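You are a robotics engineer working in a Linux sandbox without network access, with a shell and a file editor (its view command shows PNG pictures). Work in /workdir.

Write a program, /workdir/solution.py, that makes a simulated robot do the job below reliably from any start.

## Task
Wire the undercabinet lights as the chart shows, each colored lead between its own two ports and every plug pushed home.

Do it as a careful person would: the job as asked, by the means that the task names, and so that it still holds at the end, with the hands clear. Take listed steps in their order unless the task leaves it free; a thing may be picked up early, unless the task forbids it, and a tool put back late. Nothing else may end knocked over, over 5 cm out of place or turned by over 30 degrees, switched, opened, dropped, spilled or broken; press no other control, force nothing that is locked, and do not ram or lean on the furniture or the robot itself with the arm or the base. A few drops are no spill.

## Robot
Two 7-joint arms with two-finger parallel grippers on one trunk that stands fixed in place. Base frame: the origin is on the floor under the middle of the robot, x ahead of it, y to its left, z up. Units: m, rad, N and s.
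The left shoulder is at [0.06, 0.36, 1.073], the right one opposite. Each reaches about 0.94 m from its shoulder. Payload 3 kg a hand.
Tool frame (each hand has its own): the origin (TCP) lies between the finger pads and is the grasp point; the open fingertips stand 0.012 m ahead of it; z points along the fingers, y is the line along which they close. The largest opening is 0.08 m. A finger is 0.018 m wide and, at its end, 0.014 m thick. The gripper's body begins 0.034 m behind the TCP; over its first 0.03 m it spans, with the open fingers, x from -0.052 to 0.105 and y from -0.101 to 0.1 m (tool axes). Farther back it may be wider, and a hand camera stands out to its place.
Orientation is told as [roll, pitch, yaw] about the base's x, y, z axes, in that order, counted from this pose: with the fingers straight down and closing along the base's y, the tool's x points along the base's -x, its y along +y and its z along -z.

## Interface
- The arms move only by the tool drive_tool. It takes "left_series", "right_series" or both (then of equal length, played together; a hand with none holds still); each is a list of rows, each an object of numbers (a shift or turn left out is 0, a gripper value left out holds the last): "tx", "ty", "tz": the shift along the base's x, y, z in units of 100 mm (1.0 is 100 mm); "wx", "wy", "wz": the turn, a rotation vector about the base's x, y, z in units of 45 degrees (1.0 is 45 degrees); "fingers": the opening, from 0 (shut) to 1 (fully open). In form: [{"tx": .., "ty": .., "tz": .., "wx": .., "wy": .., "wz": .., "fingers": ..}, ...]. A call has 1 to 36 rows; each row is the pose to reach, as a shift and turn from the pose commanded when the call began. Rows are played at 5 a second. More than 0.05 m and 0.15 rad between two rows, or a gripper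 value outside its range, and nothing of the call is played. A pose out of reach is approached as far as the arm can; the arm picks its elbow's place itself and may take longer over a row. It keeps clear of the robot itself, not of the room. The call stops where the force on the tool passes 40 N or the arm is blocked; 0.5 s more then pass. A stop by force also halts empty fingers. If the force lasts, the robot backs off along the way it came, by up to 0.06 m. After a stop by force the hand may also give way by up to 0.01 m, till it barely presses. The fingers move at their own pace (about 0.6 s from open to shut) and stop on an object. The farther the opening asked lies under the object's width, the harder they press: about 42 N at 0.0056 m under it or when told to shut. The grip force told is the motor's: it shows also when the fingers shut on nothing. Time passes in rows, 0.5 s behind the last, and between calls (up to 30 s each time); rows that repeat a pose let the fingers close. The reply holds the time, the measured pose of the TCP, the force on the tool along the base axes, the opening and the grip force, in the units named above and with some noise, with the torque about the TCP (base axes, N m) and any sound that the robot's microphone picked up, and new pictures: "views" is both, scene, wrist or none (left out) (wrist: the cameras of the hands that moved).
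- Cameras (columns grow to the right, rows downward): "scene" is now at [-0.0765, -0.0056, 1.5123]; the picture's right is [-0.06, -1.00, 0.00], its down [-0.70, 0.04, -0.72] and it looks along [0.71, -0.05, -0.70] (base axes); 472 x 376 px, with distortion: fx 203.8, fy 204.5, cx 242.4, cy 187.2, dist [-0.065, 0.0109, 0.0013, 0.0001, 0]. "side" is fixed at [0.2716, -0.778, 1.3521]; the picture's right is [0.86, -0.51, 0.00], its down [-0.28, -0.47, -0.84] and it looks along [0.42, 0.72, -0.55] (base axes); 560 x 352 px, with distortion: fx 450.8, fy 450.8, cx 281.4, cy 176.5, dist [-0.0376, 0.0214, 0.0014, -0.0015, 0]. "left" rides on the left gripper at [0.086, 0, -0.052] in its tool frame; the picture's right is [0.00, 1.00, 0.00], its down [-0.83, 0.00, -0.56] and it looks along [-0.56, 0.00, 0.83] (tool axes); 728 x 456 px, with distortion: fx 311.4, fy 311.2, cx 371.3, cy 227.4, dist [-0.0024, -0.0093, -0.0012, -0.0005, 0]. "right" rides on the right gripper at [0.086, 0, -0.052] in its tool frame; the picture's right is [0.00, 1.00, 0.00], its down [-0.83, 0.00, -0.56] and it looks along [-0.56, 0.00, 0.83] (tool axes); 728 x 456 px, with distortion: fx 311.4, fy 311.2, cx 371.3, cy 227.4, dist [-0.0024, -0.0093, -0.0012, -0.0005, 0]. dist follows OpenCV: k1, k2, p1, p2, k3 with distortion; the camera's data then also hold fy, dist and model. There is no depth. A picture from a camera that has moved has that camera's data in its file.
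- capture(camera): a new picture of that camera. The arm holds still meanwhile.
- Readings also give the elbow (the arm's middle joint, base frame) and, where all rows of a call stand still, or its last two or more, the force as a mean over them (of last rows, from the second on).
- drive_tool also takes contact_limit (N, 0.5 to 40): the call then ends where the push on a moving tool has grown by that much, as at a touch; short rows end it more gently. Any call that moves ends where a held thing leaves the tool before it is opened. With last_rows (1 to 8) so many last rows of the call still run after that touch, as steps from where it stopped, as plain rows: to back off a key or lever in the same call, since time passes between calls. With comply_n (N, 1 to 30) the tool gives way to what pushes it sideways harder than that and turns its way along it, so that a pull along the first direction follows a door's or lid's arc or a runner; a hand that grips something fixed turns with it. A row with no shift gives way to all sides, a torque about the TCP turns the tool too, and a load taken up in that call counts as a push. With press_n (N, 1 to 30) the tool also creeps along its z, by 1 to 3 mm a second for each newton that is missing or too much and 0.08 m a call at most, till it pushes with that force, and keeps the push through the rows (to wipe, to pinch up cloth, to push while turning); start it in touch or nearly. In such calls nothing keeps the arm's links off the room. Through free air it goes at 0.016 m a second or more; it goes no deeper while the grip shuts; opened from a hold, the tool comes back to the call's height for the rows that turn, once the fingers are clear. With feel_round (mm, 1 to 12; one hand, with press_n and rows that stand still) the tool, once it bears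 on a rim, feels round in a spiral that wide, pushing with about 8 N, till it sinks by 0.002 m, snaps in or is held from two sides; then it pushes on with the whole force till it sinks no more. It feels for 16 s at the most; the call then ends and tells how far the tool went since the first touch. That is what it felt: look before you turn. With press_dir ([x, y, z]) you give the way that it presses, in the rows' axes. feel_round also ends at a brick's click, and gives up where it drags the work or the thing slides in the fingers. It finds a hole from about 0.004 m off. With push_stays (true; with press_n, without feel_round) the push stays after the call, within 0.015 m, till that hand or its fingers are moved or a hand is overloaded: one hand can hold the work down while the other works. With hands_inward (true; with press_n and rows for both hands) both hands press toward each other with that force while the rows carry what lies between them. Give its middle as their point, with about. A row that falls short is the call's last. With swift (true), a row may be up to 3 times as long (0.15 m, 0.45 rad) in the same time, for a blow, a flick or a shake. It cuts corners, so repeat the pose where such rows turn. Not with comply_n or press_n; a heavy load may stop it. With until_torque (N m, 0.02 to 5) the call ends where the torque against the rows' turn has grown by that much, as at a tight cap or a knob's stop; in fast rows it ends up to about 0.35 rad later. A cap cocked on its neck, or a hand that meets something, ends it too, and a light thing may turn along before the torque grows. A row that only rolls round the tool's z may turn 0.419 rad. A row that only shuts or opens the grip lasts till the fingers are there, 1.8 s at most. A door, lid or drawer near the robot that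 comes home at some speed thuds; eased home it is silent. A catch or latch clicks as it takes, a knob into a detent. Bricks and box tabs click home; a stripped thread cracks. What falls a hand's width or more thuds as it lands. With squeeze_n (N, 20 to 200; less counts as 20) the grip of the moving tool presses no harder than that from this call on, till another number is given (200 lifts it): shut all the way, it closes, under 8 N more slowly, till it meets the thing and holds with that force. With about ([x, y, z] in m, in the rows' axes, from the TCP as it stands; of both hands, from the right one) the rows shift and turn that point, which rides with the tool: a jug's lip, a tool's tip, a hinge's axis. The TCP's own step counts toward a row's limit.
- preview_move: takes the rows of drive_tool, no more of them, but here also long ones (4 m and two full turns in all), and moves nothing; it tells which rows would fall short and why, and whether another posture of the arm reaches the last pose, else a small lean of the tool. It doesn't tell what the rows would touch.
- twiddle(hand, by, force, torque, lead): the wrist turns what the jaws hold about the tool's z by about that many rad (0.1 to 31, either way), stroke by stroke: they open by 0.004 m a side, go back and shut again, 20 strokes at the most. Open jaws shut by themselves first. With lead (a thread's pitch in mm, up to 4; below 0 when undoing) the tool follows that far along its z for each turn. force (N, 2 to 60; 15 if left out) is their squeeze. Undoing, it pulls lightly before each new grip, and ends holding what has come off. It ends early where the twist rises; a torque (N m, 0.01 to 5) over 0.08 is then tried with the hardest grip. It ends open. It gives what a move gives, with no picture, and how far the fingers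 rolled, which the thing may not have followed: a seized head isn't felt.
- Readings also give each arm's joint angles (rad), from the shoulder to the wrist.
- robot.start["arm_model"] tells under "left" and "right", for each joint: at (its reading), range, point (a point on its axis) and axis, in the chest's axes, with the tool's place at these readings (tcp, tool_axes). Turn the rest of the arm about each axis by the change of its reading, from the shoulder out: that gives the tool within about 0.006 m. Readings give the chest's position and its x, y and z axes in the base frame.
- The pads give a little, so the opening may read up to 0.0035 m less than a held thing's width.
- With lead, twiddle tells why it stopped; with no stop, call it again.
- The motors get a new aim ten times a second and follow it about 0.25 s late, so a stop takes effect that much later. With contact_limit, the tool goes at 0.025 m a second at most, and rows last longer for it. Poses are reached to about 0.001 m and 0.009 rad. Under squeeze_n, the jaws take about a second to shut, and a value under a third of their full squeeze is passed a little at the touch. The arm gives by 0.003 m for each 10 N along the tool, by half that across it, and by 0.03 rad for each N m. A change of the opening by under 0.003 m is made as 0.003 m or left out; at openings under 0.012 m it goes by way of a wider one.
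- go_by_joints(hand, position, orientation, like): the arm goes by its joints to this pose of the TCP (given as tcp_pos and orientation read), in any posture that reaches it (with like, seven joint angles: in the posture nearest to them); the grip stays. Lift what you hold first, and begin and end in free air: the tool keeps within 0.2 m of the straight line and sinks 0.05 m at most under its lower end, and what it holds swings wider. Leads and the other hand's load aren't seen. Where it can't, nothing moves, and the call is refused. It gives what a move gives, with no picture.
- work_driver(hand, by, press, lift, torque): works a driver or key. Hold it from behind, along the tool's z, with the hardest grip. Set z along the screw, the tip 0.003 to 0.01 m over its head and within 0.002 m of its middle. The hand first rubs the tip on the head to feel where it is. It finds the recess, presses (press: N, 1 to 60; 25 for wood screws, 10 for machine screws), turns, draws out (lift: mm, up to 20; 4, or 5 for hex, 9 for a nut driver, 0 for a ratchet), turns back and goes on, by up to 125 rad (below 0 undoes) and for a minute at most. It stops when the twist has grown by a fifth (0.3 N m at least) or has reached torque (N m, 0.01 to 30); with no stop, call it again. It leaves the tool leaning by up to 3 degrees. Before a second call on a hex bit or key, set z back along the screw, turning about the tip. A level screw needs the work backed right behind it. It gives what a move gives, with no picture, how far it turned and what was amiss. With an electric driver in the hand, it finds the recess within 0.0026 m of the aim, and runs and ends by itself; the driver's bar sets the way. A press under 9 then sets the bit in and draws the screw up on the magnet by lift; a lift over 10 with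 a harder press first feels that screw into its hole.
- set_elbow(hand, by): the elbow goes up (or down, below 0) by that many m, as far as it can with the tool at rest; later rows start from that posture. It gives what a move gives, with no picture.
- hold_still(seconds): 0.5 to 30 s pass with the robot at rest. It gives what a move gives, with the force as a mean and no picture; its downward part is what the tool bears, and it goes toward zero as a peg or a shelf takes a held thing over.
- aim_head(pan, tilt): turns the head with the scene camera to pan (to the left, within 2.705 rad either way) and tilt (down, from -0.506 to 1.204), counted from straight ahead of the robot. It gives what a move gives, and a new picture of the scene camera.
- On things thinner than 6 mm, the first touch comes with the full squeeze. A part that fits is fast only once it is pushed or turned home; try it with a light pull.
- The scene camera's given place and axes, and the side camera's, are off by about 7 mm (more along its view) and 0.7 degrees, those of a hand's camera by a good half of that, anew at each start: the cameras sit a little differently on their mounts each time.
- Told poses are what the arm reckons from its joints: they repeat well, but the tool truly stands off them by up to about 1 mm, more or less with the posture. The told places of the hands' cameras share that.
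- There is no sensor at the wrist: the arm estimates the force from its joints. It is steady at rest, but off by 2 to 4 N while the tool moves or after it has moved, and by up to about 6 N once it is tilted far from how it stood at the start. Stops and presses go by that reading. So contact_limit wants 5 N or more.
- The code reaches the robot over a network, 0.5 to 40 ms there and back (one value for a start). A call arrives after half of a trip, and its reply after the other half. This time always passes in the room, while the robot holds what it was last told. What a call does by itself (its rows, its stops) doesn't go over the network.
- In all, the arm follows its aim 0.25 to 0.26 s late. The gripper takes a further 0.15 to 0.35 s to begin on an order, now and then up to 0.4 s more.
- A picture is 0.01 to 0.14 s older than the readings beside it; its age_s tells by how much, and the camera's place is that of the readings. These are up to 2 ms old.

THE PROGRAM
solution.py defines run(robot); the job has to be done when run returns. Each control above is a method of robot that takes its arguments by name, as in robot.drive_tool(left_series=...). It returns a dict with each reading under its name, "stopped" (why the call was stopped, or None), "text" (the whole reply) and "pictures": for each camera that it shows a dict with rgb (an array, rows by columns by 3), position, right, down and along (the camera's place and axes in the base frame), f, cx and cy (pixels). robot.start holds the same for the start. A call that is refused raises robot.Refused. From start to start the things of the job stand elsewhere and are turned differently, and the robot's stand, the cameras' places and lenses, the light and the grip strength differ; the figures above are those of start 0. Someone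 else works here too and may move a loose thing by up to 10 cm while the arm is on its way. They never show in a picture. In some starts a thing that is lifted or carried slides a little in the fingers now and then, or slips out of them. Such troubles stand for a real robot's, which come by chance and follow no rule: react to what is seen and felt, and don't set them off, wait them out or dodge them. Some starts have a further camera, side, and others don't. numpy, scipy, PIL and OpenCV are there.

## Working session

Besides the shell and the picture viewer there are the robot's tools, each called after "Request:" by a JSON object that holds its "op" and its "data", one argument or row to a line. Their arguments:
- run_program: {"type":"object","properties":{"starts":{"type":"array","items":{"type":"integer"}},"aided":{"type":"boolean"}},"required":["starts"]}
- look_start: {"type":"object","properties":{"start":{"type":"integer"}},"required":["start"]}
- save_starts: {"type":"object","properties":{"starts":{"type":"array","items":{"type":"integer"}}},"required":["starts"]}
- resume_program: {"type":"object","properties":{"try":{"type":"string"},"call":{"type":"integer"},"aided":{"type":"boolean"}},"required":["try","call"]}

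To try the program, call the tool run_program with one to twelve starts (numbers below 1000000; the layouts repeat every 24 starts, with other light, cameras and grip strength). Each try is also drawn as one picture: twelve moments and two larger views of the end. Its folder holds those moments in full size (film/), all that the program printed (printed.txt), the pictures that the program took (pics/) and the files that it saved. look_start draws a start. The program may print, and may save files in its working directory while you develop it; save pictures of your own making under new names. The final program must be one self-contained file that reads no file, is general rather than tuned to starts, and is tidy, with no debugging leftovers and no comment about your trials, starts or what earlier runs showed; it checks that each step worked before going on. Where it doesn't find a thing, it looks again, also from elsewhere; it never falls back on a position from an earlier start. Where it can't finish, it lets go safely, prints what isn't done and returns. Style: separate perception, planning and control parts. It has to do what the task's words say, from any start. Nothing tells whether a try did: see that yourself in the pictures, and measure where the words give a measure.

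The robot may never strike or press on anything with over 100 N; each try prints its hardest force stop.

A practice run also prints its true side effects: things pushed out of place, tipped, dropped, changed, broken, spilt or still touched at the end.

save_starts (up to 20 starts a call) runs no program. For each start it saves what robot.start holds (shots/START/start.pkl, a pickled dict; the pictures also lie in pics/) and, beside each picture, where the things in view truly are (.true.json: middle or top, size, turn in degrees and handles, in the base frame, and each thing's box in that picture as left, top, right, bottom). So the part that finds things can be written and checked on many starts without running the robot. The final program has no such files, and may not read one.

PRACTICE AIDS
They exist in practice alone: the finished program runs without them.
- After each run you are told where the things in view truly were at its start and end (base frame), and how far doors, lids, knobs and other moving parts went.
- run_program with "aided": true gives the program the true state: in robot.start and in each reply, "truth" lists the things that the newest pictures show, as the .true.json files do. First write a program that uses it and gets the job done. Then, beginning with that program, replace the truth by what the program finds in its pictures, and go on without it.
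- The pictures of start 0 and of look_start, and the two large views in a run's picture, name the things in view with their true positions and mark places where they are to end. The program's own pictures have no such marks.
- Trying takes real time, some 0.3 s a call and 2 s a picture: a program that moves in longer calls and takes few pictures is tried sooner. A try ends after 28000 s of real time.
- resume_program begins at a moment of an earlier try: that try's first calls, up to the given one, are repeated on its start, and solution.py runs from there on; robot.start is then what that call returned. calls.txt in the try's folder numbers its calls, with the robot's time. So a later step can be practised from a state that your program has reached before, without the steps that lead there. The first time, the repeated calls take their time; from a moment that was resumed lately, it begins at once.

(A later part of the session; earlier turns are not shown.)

View /workdir/v/a.png

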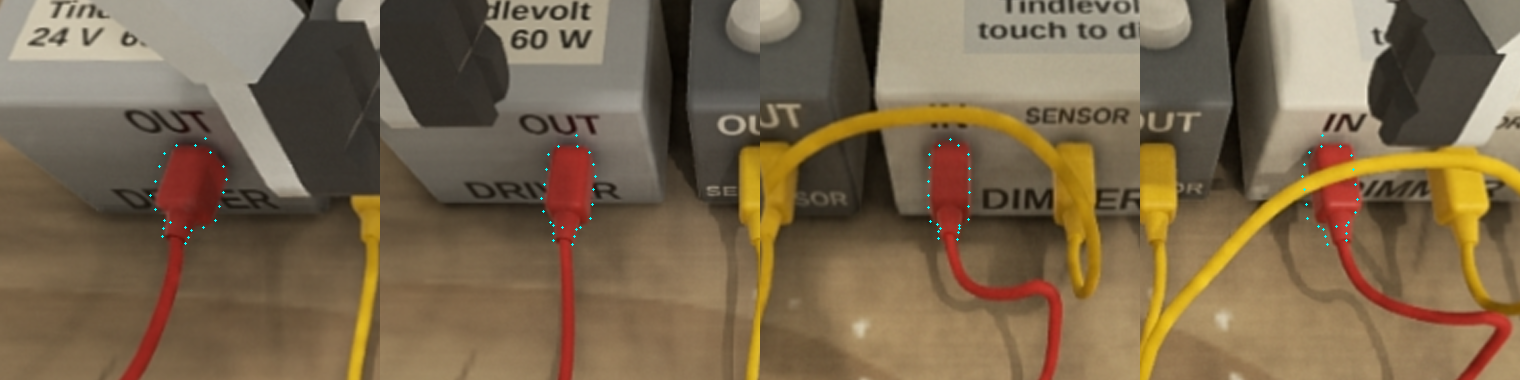

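```bash
cd /workdir/dev; wc -l src/*.py; cat src/00_head.py src/10_view.py src/20_bench.py
```

```text
  119 src/00_head.py
  162 src/10_view.py
  160 src/20_bench.py
   47 src/30_colour.py
  266 src/35_plugs.py
  229 src/50_grasps.py
  116 src/55_order.py
  118 src/70_arms.py
  136 src/75_hand.py
  181 src/90_job.py
 1534 total
"""Wire the undercabinet lights as the chart shows.

The two hand cameras calibrate themselves, find the bench, the row of ports and the
chart, and then survey the leads before every move.  A planner picks the next plug so
that wired leads cover loose plugs as little as possible; a plug that cannot be taken
where it lies is first moved to a free place.

Unless a name says otherwise, places are given in the bench frame: x into the ports
(zero at the devices' fronts), y to the left along the row, z up from the bench top.
"""
import itertools
from collections import Counter
from dataclasses import dataclass, field, replace
from functools import cache, cached_property

import cv2
import numpy as np
from scipy import ndimage
from scipy.optimize import least_squares
from scipy.spatial.transform import Rotation

# --------------------------------------------------------------------------------------
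# Sizes of the parts (m) and plain geometry
# --------------------------------------------------------------------------------------

COLOURS = ("red", "yellow", "green", "blue", "black", "white")
SIDES = ("left", "right")

PLUG_HALF = 0.007  # half the width of a plug's square body
PLUG_FRONT = 0.014  # this and the next three: along the plug's axis, from its middle
PLUG_REAR = -0.012
PIN_TIP = 0.024
SLEEVE_END = -0.024
CORD_RADIUS = 0.0023
CORD_LENGTH = 0.315
HOLE_RADIUS = 0.0032
DEVICE_TOP = 0.074
BENCH_DEPTH = 0.245  # from the devices to the front edge
BENCH_HALF_WIDTH = 0.55
PORT_BAND = np.array([0.02, 0.05])  # heights between which ports are looked for

UP = np.array([0.0, 0.0, 1.0])
FINGERS_DOWN = np.diag([-1.0, 1.0, -1.0])


class Trouble(Exception):
    """Something that the job needs could not be found or done."""


def unit(v):
    v = np.asarray(v, float)
    return v / np.maximum(np.linalg.norm(v, axis=-1, keepdims=True), 1e-12)


def wrap(angle):
    return (angle + np.pi) % (2 * np.pi) - np.pi


def frame(heading=0.0, rise=0.0, roll=0.0):
    """Axes whose x has this heading, rises by this angle and is rolled about itself."""
    angles = np.stack(np.broadcast_arrays(heading, np.negative(rise), roll), -1)
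    return Rotation.from_euler("ZYX", angles).as_matrix()


def tool_axes(heading=0.0, tilt=0.0, roll=0.0):
    """Tool axes with the fingers down, leaning by tilt toward the heading."""
    return frame(heading, 0.0, roll) @ frame(0.0, tilt) @ FINGERS_DOWN


def turn_between(start, end):
    return Rotation.from_matrix(end @ start.T).as_rotvec()


def resample(points, count):
    """Evenly spaced points along a polyline."""
    run = np.r_[0.0, np.cumsum(np.linalg.norm(np.diff(points, axis=0), axis=1))]
    at = np.linspace(0.0, run[-1], count)
    return np.stack([np.interp(at, run, column) for column in points.T], 1)


def path_length(points):
    return np.linalg.norm(np.diff(points, axis=-2), axis=-1).sum(-1)


def ramp(value, zero_at, one_at):
    return np.clip((value - zero_at) / (one_at - zero_at), 0.0, 1.0)


@dataclass(frozen=True, eq=False)
class Pose:
    """A place and a set of axes (columns)."""

    p: np.ndarray
    axes: np.ndarray

    def __matmul__(self, other):
        return Pose(self.apply(other.p), self.axes @ other.axes)

    def apply(self, points):
        return np.asarray(points) @ self.axes.T + self.p

    def inverse(self):
        return Pose(-self.p @ self.axes, self.axes.T)

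    def shifted(self, shift):
        return Pose(self.p + shift, self.axes)

    @property
    def heading(self):
        return np.arctan2(self.axes[1, 0], self.axes[0, 0])

    @property
    def rise(self):
        return np.arcsin(self.axes[2, 0])


SAME_PLACE = Pose(np.zeros(3), np.eye(3))


# --------------------------------------------------------------------------------------
# Perception: pictures and the cameras' mounts
# --------------------------------------------------------------------------------------


def sample(image, pixels):
    """Bilinear samples of an image at pixel places of any shape; zero outside it."""
    flat = np.asarray(pixels, np.float32).reshape(-1, 2)
    padded = np.zeros(((len(flat) // 1024 + 1) * 1024, 2), np.float32)
    padded[:len(flat)] = flat
    values = cv2.remap(image, padded.reshape(-1, 1024, 2), None, cv2.INTER_LINEAR)
    tail = image.shape[2:]
    return values.reshape((-1,) + tail)[:len(flat)].reshape(pixels.shape[:-1] + tail)


def told_camera_pose(picture):
    u, _, vt = np.linalg.svd(np.array([picture[k] for k in ("right", "down", "along")]).T)
    return Pose(np.array(picture["position"], float), u @ vt)


class View:
    """An undistorted picture of a hand camera, with the camera's pose."""

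    CAMERA_IN_TOOL = Pose(np.array([0.086, 0.0, -0.052]),
                          np.array([[0.0, -0.828, -0.561], [1.0, 0.0, 0.0], [0.0, -0.561, 0.828]]))

    def __init__(self, picture, opening, mount=SAME_PLACE, base=SAME_PLACE):
        """The mount corrects the told pose; base is the robot's base in the working frame."""
        self.matrix = np.array([[picture["f"], 0.0, picture["cx"]],
                                [0.0, picture.get("fy", picture["f"]), picture["cy"]],
                                [0.0, 0.0, 1.0]])
        self.rgb = cv2.undistort(np.ascontiguousarray(picture["rgb"]), self.matrix,
                                 np.array(picture.get("dist", np.zeros(5)), float))
        self.opening = opening
        self.mount = mount
        self.pose = base @ told_camera_pose(picture) @ mount

    def project(self, points, pose=None):
        pose = pose or self.pose
        local = (np.asarray(points) - pose.p) @ pose.axes
        depth = np.maximum(local[..., 2:], 1e-4)
        return local[..., :2] / depth * self.matrix.diagonal()[:2] + self.matrix[:2, 2]

    def local_rays(self, pixels):
        flat = (np.asarray(pixels, float) - self.matrix[:2, 2]) / self.matrix.diagonal()[:2]
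        return unit(np.concatenate([flat, np.ones(flat.shape[:-1] + (1,))], -1))

    def rays(self, pixels):
        return self.local_rays(pixels) @ self.pose.axes.T

    def pixels_per_metre(self, point):
        return self.matrix[0, 0] / max((point - self.pose.p) @ self.pose.axes[:, 2], 1e-3)

    def flatten(self, image, origin, step_right, step_down, size):
        """The image as it lies on a plane; size is (columns, rows)."""
        grid = np.stack([step_right, step_down, np.asarray(origin) - self.pose.p], 1)
        return cv2.warpPerspective(image, self.matrix @ self.pose.axes.T @ grid, size,
                                   flags=cv2.INTER_LINEAR | cv2.WARP_INVERSE_MAP)

    @cached_property
    def clear(self):
        """One where the picture is not hidden by the hand's own fingers."""
        mask = np.zeros(self.rgb.shape[:2], np.float32)
        mask[3:-3, 3:-3] = 1.0
        camera = self.CAMERA_IN_TOOL @ self.mount
        inner = self.opening / 2 - 0.001
        for sign, (low, high) in itertools.product((-1, 1), ((0, 1), (1, 2))):
            levels = ((0.0135, 0.0, 0.017), (-0.007, 0.0, 0.017), (-0.036, 0.009, 0.034))
            corners = [(x, sign * (inner + y), z) for z, *ys in (levels[low], levels[high])
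                       for y in ys for x in (-0.011, 0.011)]
            outline = cv2.convexHull(self.project(corners, camera).round().astype(np.int32))
            cv2.fillConvexPoly(mask, outline, 0.0)
        return mask

    @cached_property
    def evidence(self):
        return colour_evidence(self)


def matched_features(views):
    """Rows for what two views have in common: both views' numbers and a ray of each."""
    sift = cv2.SIFT_create(1500, contrastThreshold=0.012, enable_precise_upscale=True)
    rays, codes = [], []
    for view in views:
        mask = cv2.erode(view.clear, np.ones((25, 25))).astype(np.uint8)
        points, described = sift.detectAndCompute(cv2.cvtColor(view.rgb, cv2.COLOR_RGB2GRAY), mask)
        rays.append(view.local_rays(np.reshape([point.pt for point in points], (-1, 2))))
        codes.append(described)
    rows = [np.r_[i, j, rays[i][best.queryIdx], rays[j][best.trainIdx]]
            for i, j in itertools.combinations(range(len(views)), 2) if min(len(rays[i]), len(rays[j])) > 1
            for best, second in cv2.BFMatcher().knnMatch(codes[i], codes[j], k=2)
            if best.distance < 0.75 * second.distance]
    return np.reshape(rows, (-1, 8))


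def tracked_patches(views, origin, step_right, step_down, size):
    """Rows like those of matched_features, but finer, for a plane that is roughly known."""
    grid = (origin, step_right, step_down, size)
    flats, masks = [], []
    for view in views:
        grey = np.log(view.flatten(view.rgb, *grid).mean(2, dtype=np.float32) + 12.0)
        detail = cv2.GaussianBlur(grey, (0, 0), 1.2) - cv2.GaussianBlur(grey, (0, 0), 6.0)
        flats.append((128 + 127 * np.tanh(detail / 0.1)).astype(np.uint8))
        masks.append(cv2.erode(view.flatten(view.clear, *grid), np.ones((31, 31))) > 0.99)

    def track(start, end, spots):
        return cv2.calcOpticalFlowPyrLK(flats[start], flats[end], spots, None, winSize=(21, 21), maxLevel=2)[0]

    def rays(view, spots):
        return unit((origin + spots @ np.array([step_right, step_down]) - view.pose.p) @ view.pose.axes)

    rows = [np.zeros((0, 8))]
    for i, j in itertools.combinations(range(len(views)), 2):
        here = cv2.goodFeaturesToTrack(flats[i], 80, 0.05, 12, mask=np.uint8(masks[i] & masks[j]), blockSize=9)
        if here is not None:
            there = track(i, j, here)
            good = ((np.linalg.norm(track(j, i, there) - here, axis=-1) < 0.5)
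                    & (np.linalg.norm(there - here, axis=-1) < 14.0))
            rows.append(np.c_[np.tile([i, j], (good.sum(), 1)), rays(views[i], here[good]), rays(views[j], there[good])])
    return np.vstack(rows)


def meet(poses, rows):
    """Where each pair of rays meets, by what angle they miss, and which pairs are usable."""
    axes, places = np.array([pose.axes for pose in poses]), np.array([pose.p for pose in poses])
    first, second = rows[:, :2].astype(int).T
    a = np.einsum("nij,nj->ni", axes[first], rows[:, 2:5])
    b = np.einsum("nij,nj->ni", axes[second], rows[:, 5:8])
    baseline = places[second] - places[first]
    normal = np.cross(a, b)
    square = (normal ** 2).sum(1) + 1e-12
    s = (np.cross(baseline, b) * normal).sum(1) / square
    t = (np.cross(baseline, a) * normal).sum(1) / square
    gap = (baseline * normal).sum(1) / np.sqrt(square)
    usable = (np.minimum(s, t) > 0.05) & (np.maximum(s, t) < 0.7) & (square > 0.01)
    return places[first] + a * s[:, None], gap / (np.hypot(s, t) + 1e-9), usable


def calibrate_mount(views, rows, tolerances):
    """The camera's offset from the views' poses that makes the rays meet, and where they meet."""

    def offset(x):
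        return Pose(x[3:], Rotation.from_rotvec(x[:3]).as_matrix())

    def misses(x):
        points, angles, usable = meet([view.pose @ offset(x) for view in views], rows)
        return points, angles * views[0].matrix[0, 0], usable

    x = np.zeros(6)
    spread = np.repeat([0.02, 0.01], 3)
    for tolerance in tolerances:
        _, pixels, usable = misses(x)
        keep = usable & (abs(pixels) < tolerance)
        x = least_squares(lambda x: np.r_[misses(x)[1][keep], x / spread], x,
                          loss="soft_l1", f_scale=tolerance / 6, x_scale=spread).x
    points, pixels, usable = misses(x)
    keep = usable & (abs(pixels) < 1.2)
    if keep.sum() < max(100, 0.4 * usable.sum()):
        raise Trouble("the views of a hand camera do not agree")
    return offset(x), points[keep]


# --------------------------------------------------------------------------------------
# Perception: the bench, the ports and the chart
# --------------------------------------------------------------------------------------


def densest(values, reach):
    """Which values lie in the most crowded interval that reaches this far each way."""
    ordered = np.sort(values)
    counts = np.searchsorted(ordered, ordered + 2 * reach) - np.arange(len(ordered))
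    return abs(values - ordered[counts.argmax()] - reach) <= reach


def thinned(points, cell):
    """One of the points from each cell of this size, so that busy patches count for no more."""
    return points[np.unique(np.floor(points / cell), axis=0, return_index=True)[1]]


def find_bench(points):
    """The bench frame, from points on the top and on the devices' fronts."""
    spread_out = thinned(points, (0.03, 0.03, 0.003))
    level = np.median(spread_out[densest(spread_out[:, 2], 0.003), 2])
    heights = points[abs(points[:, 2] - level) < 0.008, 2]
    top = np.median(heights[densest(heights, 0.001)])
    raised = thinned(points[abs(points[:, 2] - top - 0.032) < 0.022], (0.001, 0.004, 0.004))
    if len(raised) < 20:
        raise Trouble("the row of devices was not found")
    fronts = raised[max((densest(raised @ frame(heading)[:, 0], 0.003)
                         for heading in np.linspace(-0.4, 0.4, 161)), key=np.sum)]
    right, left = np.percentile(fronts[:, 1], (1, 99))
    if len(fronts) < 20 or left - right < 0.25:
        raise Trouble("the row of devices was not found")
    middle = (left + right) / 2
    slope, offset = least_squares(lambda line: np.polyval(line, raised[:, 1] - middle) - raised[:, 0],
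                                  np.polyfit(fronts[:, 1] - middle, fronts[:, 0], 1), loss="cauchy", f_scale=0.0007).x
    return Pose(np.array([offset, middle, top]), frame(-np.arctan(slope)))


def refine_calibration(views):
    """Corrections to the camera's mount and to the bench frame, from the top and the fronts."""
    top = ((0.01 - BENCH_DEPTH, -0.5, 0.0), (0.0, 0.001, 0.0), (0.001, 0.0, 0.0), (1000, 230))
    fronts = ((0.0, -0.45, 0.004), (0.0, 0.0006, 0.0), (0.0, 0.0, 0.0006), (1500, 85))
    rows = np.vstack([tracked_patches(views, *plane) for plane in (top, fronts)])
    mount, points = calibrate_mount(views, rows, (6.0, 3.0, 1.8))
    bench = find_bench(points)
    return mount, bench.shifted(-bench.axes[:, 1] * (bench.p @ bench.axes[:, 1]))


def hole_map(views, ys, zs):
    """How much each place on the devices' fronts looks like a round dark hole."""
    step = ys[1] - ys[0]
    places = np.stack(np.broadcast_arrays(0.0, ys[None, :], zs[:, None]), -1)
    total, weights = np.zeros(places.shape[:2]), np.full(places.shape[:2], 1e-3)
    radius = 1.7 * HOLE_RADIUS / step
    for view in views:
        grid = (places[0, 0], (0.0, step, 0.0), (0.0, 0.0, step), (len(ys), len(zs)))
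        grey = np.log(view.flatten(view.rgb, *grid).mean(2, dtype=np.float32) + 12.0)
        grey = cv2.GaussianBlur(grey, (0, 0), 0.3 * HOLE_RADIUS / step)
        rim = [np.roll(grey, (round(radius * np.sin(a)), round(radius * np.cos(a))), (0, 1))
               for a in np.arange(12) * np.pi / 6]
        depth = np.clip(np.min(rim, 0) - grey, 0.0, 0.5)
        sight = places - view.pose.p
        distance = np.linalg.norm(sight, axis=-1)
        seen = cv2.erode(view.flatten(view.clear, *grid), np.ones((9, 9)))
        weight = seen * (sight[..., 0] / distance * (0.25 / distance) ** 2) ** 2
        total += weight * depth
        weights += weight
    return cv2.GaussianBlur(total / weights, (0, 0), 0.4 * HOLE_RADIUS / step)


def sideways_gap(views, other_views):
    """How much farther to the left one camera sees the middle ports than the other."""
    step = 0.0005
    ys, zs = np.arange(-0.2, 0.2, step), np.arange(*PORT_BAND, step)
    first, second = (hole_map(group, ys, zs)[8:-8].max(0) for group in (views, other_views))
    return step * max(range(-16, 17), key=lambda shift: first @ np.roll(second, shift))


def find_ports(views, count):
    """The mouths of the ports, from left to right."""
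    step = 0.0005
    ys = np.arange(-0.55, 0.55, step)
    zs = np.arange(PORT_BAND[0] - 0.008, PORT_BAND[1] + 0.008, step)
    holes = hole_map(views, ys, zs)
    holes[(zs < PORT_BAND[0]) | (zs > PORT_BAND[1])] = 0.0

    def peaks_along(row):
        profile = holes[row - 2:row + 3].max(0)
        peaks = np.flatnonzero(profile == ndimage.maximum_filter1d(profile, round(0.04 / step)))
        peaks = peaks[np.argsort(-profile[peaks])][:count + 1]
        return peaks, profile[peaks]

    row = max(range(2, len(zs) - 2), key=lambda row: np.sqrt(peaks_along(row)[1][:count]).sum())
    columns, strengths = peaks_along(row)
    if strengths[count - 1] < max(0.04, 1.5 * strengths[count]):
        raise Trouble("the ports could not all be made out")
    columns = np.sort(columns[:count])[::-1]
    height = np.median(zs[row - 5 + holes[row - 5:row + 6, columns].argmax(0)])
    return np.array([(0.0, y, height) for y in ys[columns]])


def runs_of(mask):
    """The first and the one-past-last index of each run of true values."""
    return np.flatnonzero(np.diff(np.r_[False, mask, False])).reshape(-1, 2)


def chart_inks(view):
    """Masks of the chart's filled wires by colour, and how dark each pixel is on its paper."""
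    logs = np.log(view.rgb.astype(np.float32) + 10.0)
    paper = cv2.morphologyEx(cv2.GaussianBlur(logs, (0, 0), 1.0), cv2.MORPH_CLOSE, np.ones((17, 17)))
    red, green, blue = np.moveaxis(cv2.GaussianBlur(logs, (0, 0), 0.7) - paper, 2, 0)
    darkness = -(red + green + blue) / 3
    inks = {"red": red - green > 0.5,
            "yellow": (green - blue > 0.5) & (abs(red - green) < 0.35),
            "green": (green - red > 0.35) & (green - blue > 0.2),
            "blue": (blue - red > 0.4) & (blue - green > 0.2),
            "black": (darkness > 0.85) & (np.ptp([red, green, blue], axis=0) < 0.3)}
    return inks, darkness


def legs_on_line(inks, darkness):
    """The colours of the wires in order, if this line crosses each wire twice and no more."""
    legs = []
    for colour, ink in inks.items():
        runs = [run for run in runs_of(ink) if run[1] - run[0] > 1]
        if len(runs) != 2 or np.ptp(runs, axis=1).max() > 14:
            return None
        legs += [(run.mean() - 0.5, colour) for run in runs]
    filled = np.array([place for place, _ in legs])
    pitch = np.diff(np.sort(filled)).min()
    places = np.arange(len(darkness))
    distance = abs(places[:, None] - filled).min(1)
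    free = (distance > 0.5 * pitch) & (distance < 3.0 * pitch)
    outlines = ndimage.gaussian_filter1d(darkness * free, 0.2 * pitch + 0.5)
    outlines -= np.median(outlines[free])
    found = []
    for _ in range(3):
        found.append((outlines.argmax(), outlines.max()))
        outlines[abs(places - outlines.argmax()) < 0.8 * pitch] = 0.0
    if found[1][1] < 2.0 * found[2][1]:
        return None
    legs += [(place, "white") for place, _ in found[:2]]
    return tuple(colour for _, colour in sorted(legs))


def read_chart(view):
    """The colour of the lead that belongs in each port, from left to right."""
    inks, darkness = chart_inks(view)
    rows, columns = np.nonzero(inks["green"] | inks["blue"] | inks["red"])
    height, width = darkness.shape
    across = np.arange(width)[::-1 if view.pose.axes[1, 0] > 0 else 1]
    votes = Counter()
    for row, slope in itertools.product(np.unique(rows // 2 * 2), np.linspace(-0.3, 0.3, 21)):
        line = (np.clip(row + slope * (across - columns.mean()), 0, height - 1).astype(int), across)
        votes[legs_on_line({colour: ink[line] for colour, ink in inks.items()}, darkness[line])] += 1
    del votes[None]
    if votes.total() < 6 or max(votes.values()) < 0.75 * votes.total():
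        raise Trouble("the chart could not be read")
    return votes.most_common(1)[0][0]
```

```bash
cd /workdir/dev; cat src/70_arms.py src/75_hand.py
```

```text
# --------------------------------------------------------------------------------------
# Control: moving the arms
# --------------------------------------------------------------------------------------

FULL_OPENING = 0.08
ROWS_PER_SECOND = 5
TRAVEL, CARRY, CREEP = 0.24, 0.16, 0.025  # speeds in m/s


@dataclass(frozen=True, eq=False)
class Step:
    """Go straight to a tool pose (None: stay), with the fingers set to this opening."""

    pose: Pose | None = None
    speed: float = TRAVEL
    opening: float | None = None


class Arm:
    """One arm: its readings, its commanded pose, and its own reckoning of camera and bench."""

    def __init__(self, side, readings):
        self.side = side
        self.sign = 1.0 if side == "left" else -1.0
        self.bench = SAME_PLACE
        self.mount = SAME_PLACE
        self.read(readings)
        self.aim = self.measured

    def read(self, readings):
        turn = Rotation.from_euler("xyz", readings[f"{self.side}_orientation"]).as_matrix()
        self.measured = Pose(np.array(readings[f"{self.side}_tcp_pos"], float), turn @ FINGERS_DOWN)
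        self.opening = readings[f"{self.side}_gripper_width"]
        self.force = np.array(readings[f"{self.side}_wrist_force"], float)

    @property
    def pose(self):
        return self.bench.inverse() @ self.measured

    @property
    def shoulder(self):
        return self.bench.inverse().apply(SHOULDERS[self.side])

    def is_at(self, pose, distance, angle):
        return (np.linalg.norm(pose.p - self.pose.p) < distance
                and np.linalg.norm(turn_between(pose.axes, self.pose.axes)) < angle)

    def view(self, picture, opening=None):
        return View(picture, self.opening if opening is None else opening, self.mount, self.bench.inverse())

    def within_reach(self, pose):
        """The pose, drawn toward the shoulder as far as the arm's length asks."""
        lack = max(0.02 - spare_reach(self.shoulder, pose.p, pose.axes), 0.0)
        return pose.shifted(1.2 * lack * unit((self.shoulder - pose.p) * (1.0, 1.0, 0.0)))

    def waypoints(self, steps):
        """One pose (base frame) and opening for each row."""
        points, start = [], self.aim
        for step in steps:
            end = start if step.pose is None else self.bench @ step.pose
            shift, turn = end.p - start.p, turn_between(start.axes, end.axes)
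            count = int(np.ceil(max(np.linalg.norm(shift) * ROWS_PER_SECOND / step.speed,
                                    np.linalg.norm(turn) / 0.145, 1.0)))
            points += [(Pose(start.p + share * shift, Rotation.from_rotvec(share * turn).as_matrix() @ start.axes),
                        step.opening) for share in np.arange(1, count + 1) / count]
            start = end
        return points

    def row(self, pose, opening):
        values = np.r_[(pose.p - self.aim.p) / 0.1, turn_between(self.aim.axes, pose.axes) / (np.pi / 4)]
        row = dict(zip(("tx", "ty", "tz", "wx", "wy", "wz"), values.tolist()))
        return row if opening is None else {**row, "fingers": float(opening / FULL_OPENING)}


class Arms:
    """Both arms, driven together."""

    def __init__(self, robot):
        self.robot = robot
        self.by_side = {side: Arm(side, robot.start) for side in SIDES}

    def __iter__(self):
        return iter(self.by_side.values())

    def other(self, arm):
        return next(other for other in self if other is not arm)

    def move(self, plans, pressing=False, look=False, **options):
        """Play each arm's steps and return the last reply; a stop ends the move."""
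        paths = {arm: arm.waypoints(steps) for arm, steps in plans.items()}
        length = max(map(len, paths.values()))
        for first in range(0, length, 36):
            rows = range(first, min(first + 36, length))
            pieces = {arm: [path[min(k, len(path) - 1)] for k in rows] for arm, path in paths.items()}
            series = {f"{arm.side}_series": [arm.row(*point) for point in piece] for arm, piece in pieces.items()}
            views = {"views": "wrist"} if look and rows.stop == length else {}
            reply = self.robot.drive_tool(**series, **views, **options)
            for arm in self:
                arm.read(reply)
            for arm, piece in pieces.items():
                arm.aim = piece[-1][0]
                strayed = not pressing and not arm.is_at(arm.bench.inverse() @ arm.aim, 0.0016, 0.025)
                if reply["stopped"] or strayed or "press_n" in options:
                    arm.aim = arm.measured
            if reply["stopped"]:
                break
        return reply

    def photograph(self, plans):
        """Move, come to rest, and return a picture from each hand that was given steps."""
        reply = self.move({arm: steps + [Step()] for arm, steps in plans.items()}, look=True)
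        pictures = reply.get("pictures") or {}
        return {arm: pictures.get(arm.side) or self.capture(arm) for arm in plans}

    def capture(self, arm):
        return self.robot.capture(camera=arm.side)["pictures"][arm.side]


# --------------------------------------------------------------------------------------
# Control: handling a plug
# --------------------------------------------------------------------------------------

CARRY_HEIGHT = 0.064
STAND_OFF = 0.038  # how far short of home the plug is lined up with its port
PIN_LENGTH = PIN_TIP - PLUG_FRONT


class Setback(Exception):
    """A step did not work; the hand lets go and the scene is looked at afresh."""


def backed_off(pose, distance):
    return pose.shifted(-distance * pose.axes[:, 2])


def rest_step(arm):
    """Out of the other arm's way and well above the bench."""
    return Step(Pose(np.array([-0.24, arm.shoulder[1] + 0.06 * arm.sign, 0.23]), FINGERS_DOWN))


class Handling:
    """One hand's dealings with one plug."""

    def __init__(self, arms, grasp):
        self.arms = arms
        self.arm = arms.by_side[grasp.side]
        self.grasp = grasp
        self.grip = grasp.grip

    def move(self, *steps, **options):
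        return self.arms.move({self.arm: list(steps)}, **options)

    @property
    def plug_pose(self):
        return self.arm.pose @ self.grip

    def tool_for(self, plug_pose):
        return plug_pose @ self.grip.inverse()

    def hover(self):
        """Bring the hand over the plug, the other out of its way, and return a close view."""
        other = self.arms.other(self.arm)
        above = backed_off(self.grasp.tool, 0.06)
        steps = [Step(backed_off(above, 0.05), TRAVEL, self.grasp.opening), Step(above), Step()]
        self.arms.move({other: [rest_step(other)], self.arm: steps})
        if not self.arm.is_at(above, 0.005, 0.05):
            raise Setback("the hand did not get over the plug")
        return self.arm.view(self.arms.capture(self.arm))

    def take(self, grasp):
        """Come down on the plug and shut the fingers."""
        self.grasp, self.grip = grasp, grasp.grip
        above = backed_off(grasp.tool, 0.06)
        steps = [Step(backed_off(grasp.tool, 0.035), CARRY, grasp.opening)]
        if not self.arm.is_at(above, 0.003, 0.03) or abs(self.arm.opening - grasp.opening) > 0.003:
            steps[:0] = [Step(above, CARRY, grasp.opening)] * 2
        self.move(*steps)
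        self.move(Step(grasp.tool, CREEP), pressing=True, contact_limit=10.0)
        if not self.arm.is_at(grasp.tool, 0.005, 0.04):
            raise Setback("something kept the fingers from coming down")
        self.move(Step(opening=0.0), pressing=True)
        if not grasp.on_cord:
            x, _, z = self.arm.pose.inverse().apply((grasp.tool @ grasp.grip).p)
            self.grip = Pose(np.array([x, 0.0, z]), grasp.grip.axes)
        self.check_hold()

    def check_hold(self):
        low, high = (0.0008, 0.0145) if self.grasp.on_cord else (2 * PLUG_HALF - 0.0035, 2 * PLUG_HALF + 0.001)
        if not low < self.arm.opening < high:
            raise Setback("the fingers do not hold the plug")

    def carry_to(self, tool):
        """The steps that take the plug clear of the devices, up, over and down to this tool pose."""
        pose, steps = self.arm.pose, []
        if not self.grasp.on_cord and self.plug_pose.apply((PIN_TIP, 0.0, 0.0))[0] > -0.002:
            pose = pose.shifted((-0.004 - PIN_LENGTH, 0.0, 0.0))
            steps.append(Step(pose, 2 * CREEP))
        steps += [Step(way.shifted(max(CARRY_HEIGHT - (way @ self.grip).p[2], 0.0) * UP), CARRY) for way in (pose, tool)]
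        return steps + [Step(tool, CARRY)]

    def line_up(self, mouth):
        """Carry the plug in front of its port and see how it now sits in the fingers."""
        ahead = self.tool_for(home_pose(mouth).shifted((-STAND_OFF, 0.0, 0.0)))
        view = self.arm.view(self.arms.photograph({self.arm: self.carry_to(ahead)})[self.arm])
        self.check_hold()
        if not self.arm.is_at(ahead, 0.006, 0.06):
            raise Setback("the plug could not be carried to its port")
        error = pin_height_error(view, self.plug_pose)
        self.grip = self.grip.shifted(self.grip.axes[:, 2] * error * ramp(abs(error), 0.0008, 0.002))
        return view

    def push_home(self, mouth):
        """Push the plug into the port, feeling for the hole if need be; return whether it holds."""
        home = home_pose(mouth)

        def go(limit, speed, *depths):
            steps = [Step(self.tool_for(home.shifted((depth, 0.0, 0.0))), speed) for depth in depths]
            return self.move(*steps, pressing=True, contact_limit=limit)

        def feel():
            return self.move(Step(), Step(), pressing=True, press_n=20.0, feel_round=7.0,
                             press_dir=self.arm.bench.axes[:, 0].tolist())

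        def snapped(reply):
            return "snap" in reply["text"]

        def gap():
            return home.p[0] - self.plug_pose.p[0]

        if snapped(go(12.0, CREEP, -0.018, -0.003)):
            return True
        if gap() < PIN_LENGTH + 0.001 and snapped(go(33.0, 0.7 * CREEP, 0.009)):
            return True
        if snapped(feel()):
            return True
        home = Pose(np.r_[home.p[0], self.plug_pose.p[1:]], home.axes)
        if snapped(go(40.0, CREEP, 0.012)):
            return True
        go(5.0, CREEP, 0.0 - gap())
        return bool(go(10.0, 0.4 * CREEP, -PIN_LENGTH)["stopped"]) and gap() < 0.003

    def lay_down(self, tool):
        """Set the plug down at this tool pose and let go."""
        self.move(*self.carry_to(tool.shifted(0.012 * UP)))
        self.move(Step(tool, CREEP), pressing=True, contact_limit=8.0)
        self.let_go()

    def let_go(self):
        """Ease off any push, open the fingers a little and draw the hand up."""
        pose = self.arm.pose
        self.move(Step(pose, CARRY), Step(opening=max(self.arm.opening, RELEASE_OPENING)), pressing=True)
        self.move(Step(backed_off(pose, max(0.12 - pose.p[2], 0.0)), CARRY))
```

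```bash
cd /workdir/dev; cat src/90_job.py; cat tail.py; cat build.sh
```

```text
# --------------------------------------------------------------------------------------
# The job
# --------------------------------------------------------------------------------------

MOST_ERRANDS = 28

# Places to look from, for both hands at once: x, the distance to the hand's own side,
# a shift to the left, z, and the tilt and heading in degrees.
OVERVIEW = ((0.60, 0.19, 0.0, 0.0, 0, 0), (0.66, 0.19, -0.06, -0.03, 12, 30),
            (0.70, 0.19, 0.0, -0.05, 22, 0), (0.66, 0.19, 0.06, -0.03, 12, -30))
PORT_VIEWS = (((-0.12, 0.19, 0.07, 0.2, 15, -35), (-0.10, 0.19, 0.0, 0.14, 25, 0), (-0.12, 0.19, -0.07, 0.2, 15, 35)),
              ((-0.12, 0.28, 0.0, 0.14, 25, 0),), ((-0.12, 0.14, 0.0, 0.14, 30, 0),))
SURVEYS = (((-0.08, 0.15, 0.0, 0.21, -15, 0), (-0.17, 0.24, 0.0, 0.19, 0, 0)),
           ((-0.12, 0.36, 0.0, 0.22, -8, 0), (-0.24, 0.15, 0.0, 0.22, -8, 0)),
           ((-0.09, 0.27, 0.0, 0.17, -15, 0), (-0.2, 0.15, 0.0, 0.17, 0, 0)))
INSPECTION = ((-0.07, 0.14, 0.0, 0.15, -15, 0), (-0.07, 0.26, 0.0, 0.15, -15, 0))
CHART_VIEWS = ((-0.08, 0.0, 0.0, 0.26, 40, 0), (-0.04, 0.06, 0.0, 0.28, 45, 0), (-0.14, -0.05, 0.0, 0.26, 45, 0))
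ASIDE = (-0.18, 0.36, 0.0, 0.22, 5, 0)


def lookout(arm, place):
    x, outward, shift, z, tilt, heading = place
    pose = Pose(np.array([x, outward * arm.sign + shift, z]), tool_axes(np.radians(heading), np.radians(tilt)))
    return [Step(arm.within_reach(pose), TRAVEL, FULL_OPENING)]


def first_that_works(attempt, choices):
    """The result of the attempt for the first choice with which it raises no Trouble."""
    for choice in choices[:-1]:
        try:
            return attempt(choice)
        except Trouble:
            continue
    return attempt(choices[-1])


class Setup:
    """Finds the bench, the chart and the ports, and calibrates the hand cameras on the way."""

    def __init__(self, arms):
        self.arms = arms
        self.album = {arm: [(arms.robot.start["pictures"][arm.side], arm.opening)] for arm in arms}
        self.middle = 0.6 * np.mean([arm.pose.p[1] for arm in arms]) - 0.03
        self.height = min(arm.pose.p[2] for arm in arms) - 0.05

    def photograph(self, places):
        for arm, picture in self.arms.photograph({arm: lookout(arm, place) for arm, place in places.items()}).items():
            self.album[arm].append((picture, arm.opening))

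    def views(self, arm):
        return [arm.view(*entry) for entry in self.album[arm]]

    def find_bench(self, shift):
        """Look around from high above for the bench and the row of devices."""
        for place in np.array(OVERVIEW) + (shift, 0.0, self.middle + shift, self.height, 0.0, 0.0):
            self.photograph(dict.fromkeys(self.arms, place))
        mounts, points = {}, {}
        for arm in self.arms:
            views = self.views(arm)
            mounts[arm], points[arm] = calibrate_mount(views, matched_features(views), (24.0, 9.0, 3.0, 1.8))
        bench = find_bench(np.vstack(list(points.values())))
        for arm in self.arms:
            arm.mount, arm.bench = mounts[arm], bench

    def read_chart(self, choice):
        place, arm = choice
        self.photograph({arm: place, self.arms.other(arm): ASIDE})
        return read_chart(arm.view(*self.album[arm][-1]))

    def find_ports(self, places):
        """Look at the devices from close by, settle where each arm reckons them, and find the ports."""
        for place in places:
            self.photograph(dict.fromkeys(self.arms, place))
        for arm in [*self.arms] * 2:
            mount, bench = refine_calibration(self.views(arm))
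            arm.mount, arm.bench = arm.mount @ mount, arm.bench @ bench
        gap = sideways_gap(*map(self.views, self.arms))
        for arm in self.arms:
            arm.bench = arm.bench.shifted(arm.bench.axes[:, 1] * arm.sign * gap / 2)
        return find_ports([view for arm in self.arms for view in self.views(arm)], 2 * len(COLOURS))

    def ports_and_chart(self):
        first_that_works(self.find_bench, (0.0, -0.04, 0.04))
        ports = first_that_works(self.find_ports, PORT_VIEWS)
        nearer_first = sorted(self.arms, key=lambda arm: abs(arm.shoulder[1]))
        return ports, first_that_works(self.read_chart, list(itertools.product(CHART_VIEWS, nearer_first)))


class Wiring:
    """Surveys the leads and runs errands until every plug is home."""

    def __init__(self, arms, ports, chart):
        self.arms, self.ports, self.chart = arms, ports, chart
        self.filled = set()
        self.tries = Counter()
        self.misses = []

    def look_from(self, places):
        return [arm.view(picture) for place in places
                for arm, picture in self.arms.photograph({arm: lookout(arm, place) for arm in self.arms}).items()]

    def survey(self):
        """Find the plugs and choose an errand, looking from further places while no sure one turns up."""
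        views = []
        for places in SURVEYS:
            views += self.look_from(places)
            self.filled = {port for port in self.filled if not has_left_port(views, self.chart[port], self.ports[port])}
            scene = Scene(find_plugs(views, self.ports, self.chart, self.filled), self.ports,
                          {arm.side: arm.shoulder for arm in self.arms}, self.misses)
            errand = next_errand(scene, self.chart, self.tries)
            if errand and not errand.plug.hidden:
                break
        return errand, scene, views

    def all_home(self):
        """Once every port counts as filled, look closely whether each plug still sits home."""
        if len(self.filled) == len(self.ports):
            views = self.look_from(INSPECTION)
            self.filled = {port for port in self.filled if not any(
                test(views, self.chart[port], self.ports[port]) for test in (has_left_port, stands_out))}
        return len(self.filled) == len(self.ports)

    @staticmethod
    def confirm(errand, scene, views, close_view):
        """The errand and the scene, corrected by a close view."""
        if any(has_moved(close_view, plug) for plug in scene.plugs if plug.port is None):
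            raise Setback("a lead has moved")
        if errand.plug.hidden:
            return errand, scene
        colour, side, views = errand.plug.colour, errand.grasp.side, views + [close_view]
        pose = settle_plug(views, colour, errand.plug.pose)
        plug = Plug(colour, pose, trace_cord(views, colour, pose))
        scene = replace(scene, plugs=[plug if other is errand.plug else other for other in scene.plugs])
        better = plan_errand(plug, errand.port, replace(scene, shoulders={side: scene.shoulders[side]}),
                             errand.rest is not None)
        if better.cost > errand.cost + 2.0:
            raise Setback("the plug is harder to take than it seemed")
        return better, scene

    def carry_out(self, errand, scene, views):
        hand = Handling(self.arms, errand.grasp)
        mouth = self.ports[errand.port]
        self.tries[errand.port, errand.rest is not None] += 1
        try:
            errand, scene = self.confirm(errand, scene, views, hand.hover())
            hand.take(errand.grasp)
            if errand.rest is not None:
                return hand.lay_down(errand.rest)
            hand.line_up(mouth)
            if not hand.push_home(mouth):
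                return hand.lay_down(resting_place(errand.grasp, errand.plug, mouth, scene)[0])
            self.filled.add(errand.port)
        except (Setback, self.arms.robot.Refused):
            self.misses.append(errand.grasp.tool)
        hand.let_go()

    def wire(self):
        for _ in range(MOST_ERRANDS):
            errand, scene, views = self.survey()
            if errand is None:
                break
            self.carry_out(errand, scene, views)
            if self.all_home():
                break
        self.arms.move({arm: [rest_step(arm)] for arm in self.arms})

    def report(self):
        missing = [f"{colour} in port {port + 1} from the left"
                   for port, colour in enumerate(self.chart) if port not in self.filled]
        return "Not done: " + ", ".join(missing) + "." if missing else "All plugs are home."


def run(robot):
    arms = Arms(robot)
    try:
        wiring = Wiring(arms, *Setup(arms).ports_and_chart())
    except Trouble as trouble:
        print(f"Nothing is wired: {trouble}.")
        return
    wiring.wire()
    print(wiring.report())


# ---- development logging ----
import pickle as _pk, time as _tm, traceback as _tb
_L=[];_N=[0];_T=[0.0];_f=open('log.txt','w');_JOB=[None];_TR=[None]
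def _log(*a):
    _f.write(' '.join(str(np.round(x,4).tolist()) if isinstance(x,(np.ndarray,float)) else str(x) for x in a)+'\n');_f.flush()
class _Robot:
    def __init__(s,r): s.r=r;s.start=r.start;s.Refused=r.Refused
    def __getattr__(s,n):
        def call(**k):
            rep=getattr(s.r,n)(**k);_N[0]+=1;_T[0]=rep.get('time_s',_T[0])
            if rep.get('truth'): _TR[0]=rep['truth']
            o={a:b for a,b in k.items() if not a.endswith('_series')}
            x=[l for l in rep['text'].split('\n') if any(w in l for w in('heard','short','felt','feel','note'))]
            sd=[a[:-7] for a in k if a.endswith('_series')]
            _log('  #%d'%_N[0],n,'t',_T[0],[(a[0],len(k[a+'_series'])) for a in sd],o or '',*[(np.array(rep[a+'_tcp_pos']).tolist(),np.round(rep[a+'_wrist_force']).tolist(),rep[a+'_gripper_width']) for a in sd if len(sd)==1],rep.get('stopped') or '',x or '')
            return rep
        return call
def _pp(p): return '%s h%.0f r%.0f'%(np.round(p.p*1000,1).tolist(),np.degrees(p.heading),np.degrees(p.rise))
def _vs(v): return dict(p=v.pose.p,axes=v.pose.axes,told=v.told,opening=v.opening,mount=(v.mount.p,v.mount.axes))
def _ps(p): return (p.colour,p.pose.p,p.pose.axes,p.cord,p.port,p.hidden)
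def _es(e): return dict(plug=_ps(e.plug),port=e.port,side=e.grasp.side,tool=(e.grasp.tool.p,e.grasp.tool.axes),opening=e.grasp.opening,on_cord=e.grasp.on_cord,grip=(e.grasp.grip.p,e.grasp.grip.axes),cost=e.cost,rest=e.rest and (e.rest.p,e.rest.axes))
def _el(e): return '%s->%d %s %s cost %.2f plug %s open %.0f tilt %.0f tw %.0f grip %s'%(e.plug.colour,e.port,e.grasp.side,'WIRE' if e.rest is None else 'SHIFT '+_pp(e.rest@e.grasp.grip),e.cost,_pp(e.plug.pose),e.grasp.opening*1000,np.degrees(np.arcsin(e.grasp.grip.axes[2,0])),np.degrees(wrap((e.grasp.tool@e.grasp.grip).heading-e.plug.pose.heading)),np.round(e.grasp.grip.p*1000,1).tolist())
def _wrap(o,n,after):
    f=o[n] if isinstance(o,dict) else getattr(o,n)
    def g(*a,**k):
        t=_tm.process_time()
        try: r=f(*a,**k)
        except (Setback,Trouble) as e:
            _log('!!',n,type(e).__name__,e);raise
        after(r,_tm.process_time()-t,*a);return r
    o.__setitem__(n,g) if isinstance(o,dict) else setattr(o,n,g)
def _rec(kind,**k):
    _L.append(dict(kind=kind,call=_N[0],t=_T[0],truth=_TR[0],**k))
def _a_view(r,t,v,pic,*a): v.told=(tuple(pic['position']),tuple(pic['along']),_N[0])
_wrap(View,'__init__',_a_view)
def _a_cal(r,t,j,*a): _log('calibrated',t,*[(a.side,np.round(a.mount.p*1000,1).tolist(),np.round(a.bench.p*1000,1).tolist(),float(round(np.degrees(a.bench.heading),2))) for a in j.arms])
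_wrap(Setup,'find_bench',_a_cal);_wrap(Setup,'find_ports',_a_cal);_wrap(Setup,'read_chart',lambda *a:0)
def _a_ports(r,t,j):
    _log('ports',r[0][:,1],r[0][0,2],''.join(c[0] if c!='black' else 'k' for c in r[1]));_rec('setup',ports=r[0],chart=r[1],arms={a.side:(a.mount.p,a.mount.axes,a.bench.p,a.bench.axes) for a in j.arms})
_wrap(Setup,'ports_and_chart',_a_ports)
def _a_survey(r,t,j):
    e,scene,views=r;plugs=scene.plugs;_log('SURVEY',sum(x['kind']=='survey' for x in _L),'cpu %.1f'%t,'views',len(views),'plugs',len(plugs),[p.colour for p in plugs if p.hidden] or '','filled',sorted(j.filled),e and _el(e));_rec('survey',views=[_vs(v) for v in views],plugs=[_ps(p) for p in plugs],errand=e and _es(e),filled=set(j.filled),tries=dict(j.tries),misses=[(m.p,m.axes) for m in j.misses])
_wrap(Wiring,'survey',_a_survey)
def _a_look(r,t,j,places):
    if places is INSPECTION:
        _rec('inspect',views=[_vs(v) for v in r]);_log('INSPECT',[round(1000*float((fit_plug(r,c,home_pose(m).shifted((-0.002,0,0)),np.array([0.008,0.001,0.001,0.01,0.01,0.02])).p-home_pose(m).p)[0]),1) for c,m in zip(j.chart,j.ports)])
_wrap(Wiring,'look_from',_a_look)
def _a_hover(r,t,h): _rec('hover',view=_vs(r))
_wrap(Handling,'hover',_a_hover)
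def _a_conf(r,t,*a): _log(' confirm cpu %.1f'%t,_el(r[0]));_rec('confirm',errand=_es(r[0]))
_wrap(Wiring,'confirm',_a_conf);Wiring.confirm=staticmethod(Wiring.confirm)
_wrap(Handling,'take',lambda r,t,h,e:_rec('take',tool=(h.arm.pose.p,h.arm.pose.axes),grip=(h.grip.p,h.grip.axes)))
def _a_line(r,t,h,m): _rec('line',view=_vs(r),tool=(h.arm.pose.p,h.arm.pose.axes),grip=(h.grip.p,h.grip.axes),side=h.arm.side)
_wrap(Handling,'line_up',_a_line);_wrap(globals(),'pin_height_error',lambda r,*a:abs(r)>0.0015 and _log(' PIN %.1f'%(1000*r)))
def _a_push(r,t,h,m): _log(' PUSH','ok' if r else 'FAILED',_pp(h.plug_pose));_rec('push',ok=r,tool=(h.arm.pose.p,h.arm.pose.axes))
_wrap(Handling,'push_home',_a_push)
_run=run
def run(robot):
    try: _run(_Robot(robot))
    except Exception: _log(_tb.format_exc());print(_tb.format_exc()[-600:])
    _log('END',_T[0]);_pk.dump(_L,open('log.pkl','wb'))
#!/bin/bash
cd /workdir
if [ "$1" = final ]; then cat dev/src/*.py > solution.py; else cat dev/src/*.py dev/tail.py $2 > solution.py; fi
python3 -m py_compile solution.py && wc -l solution.py; rm -rf __pycache__
```

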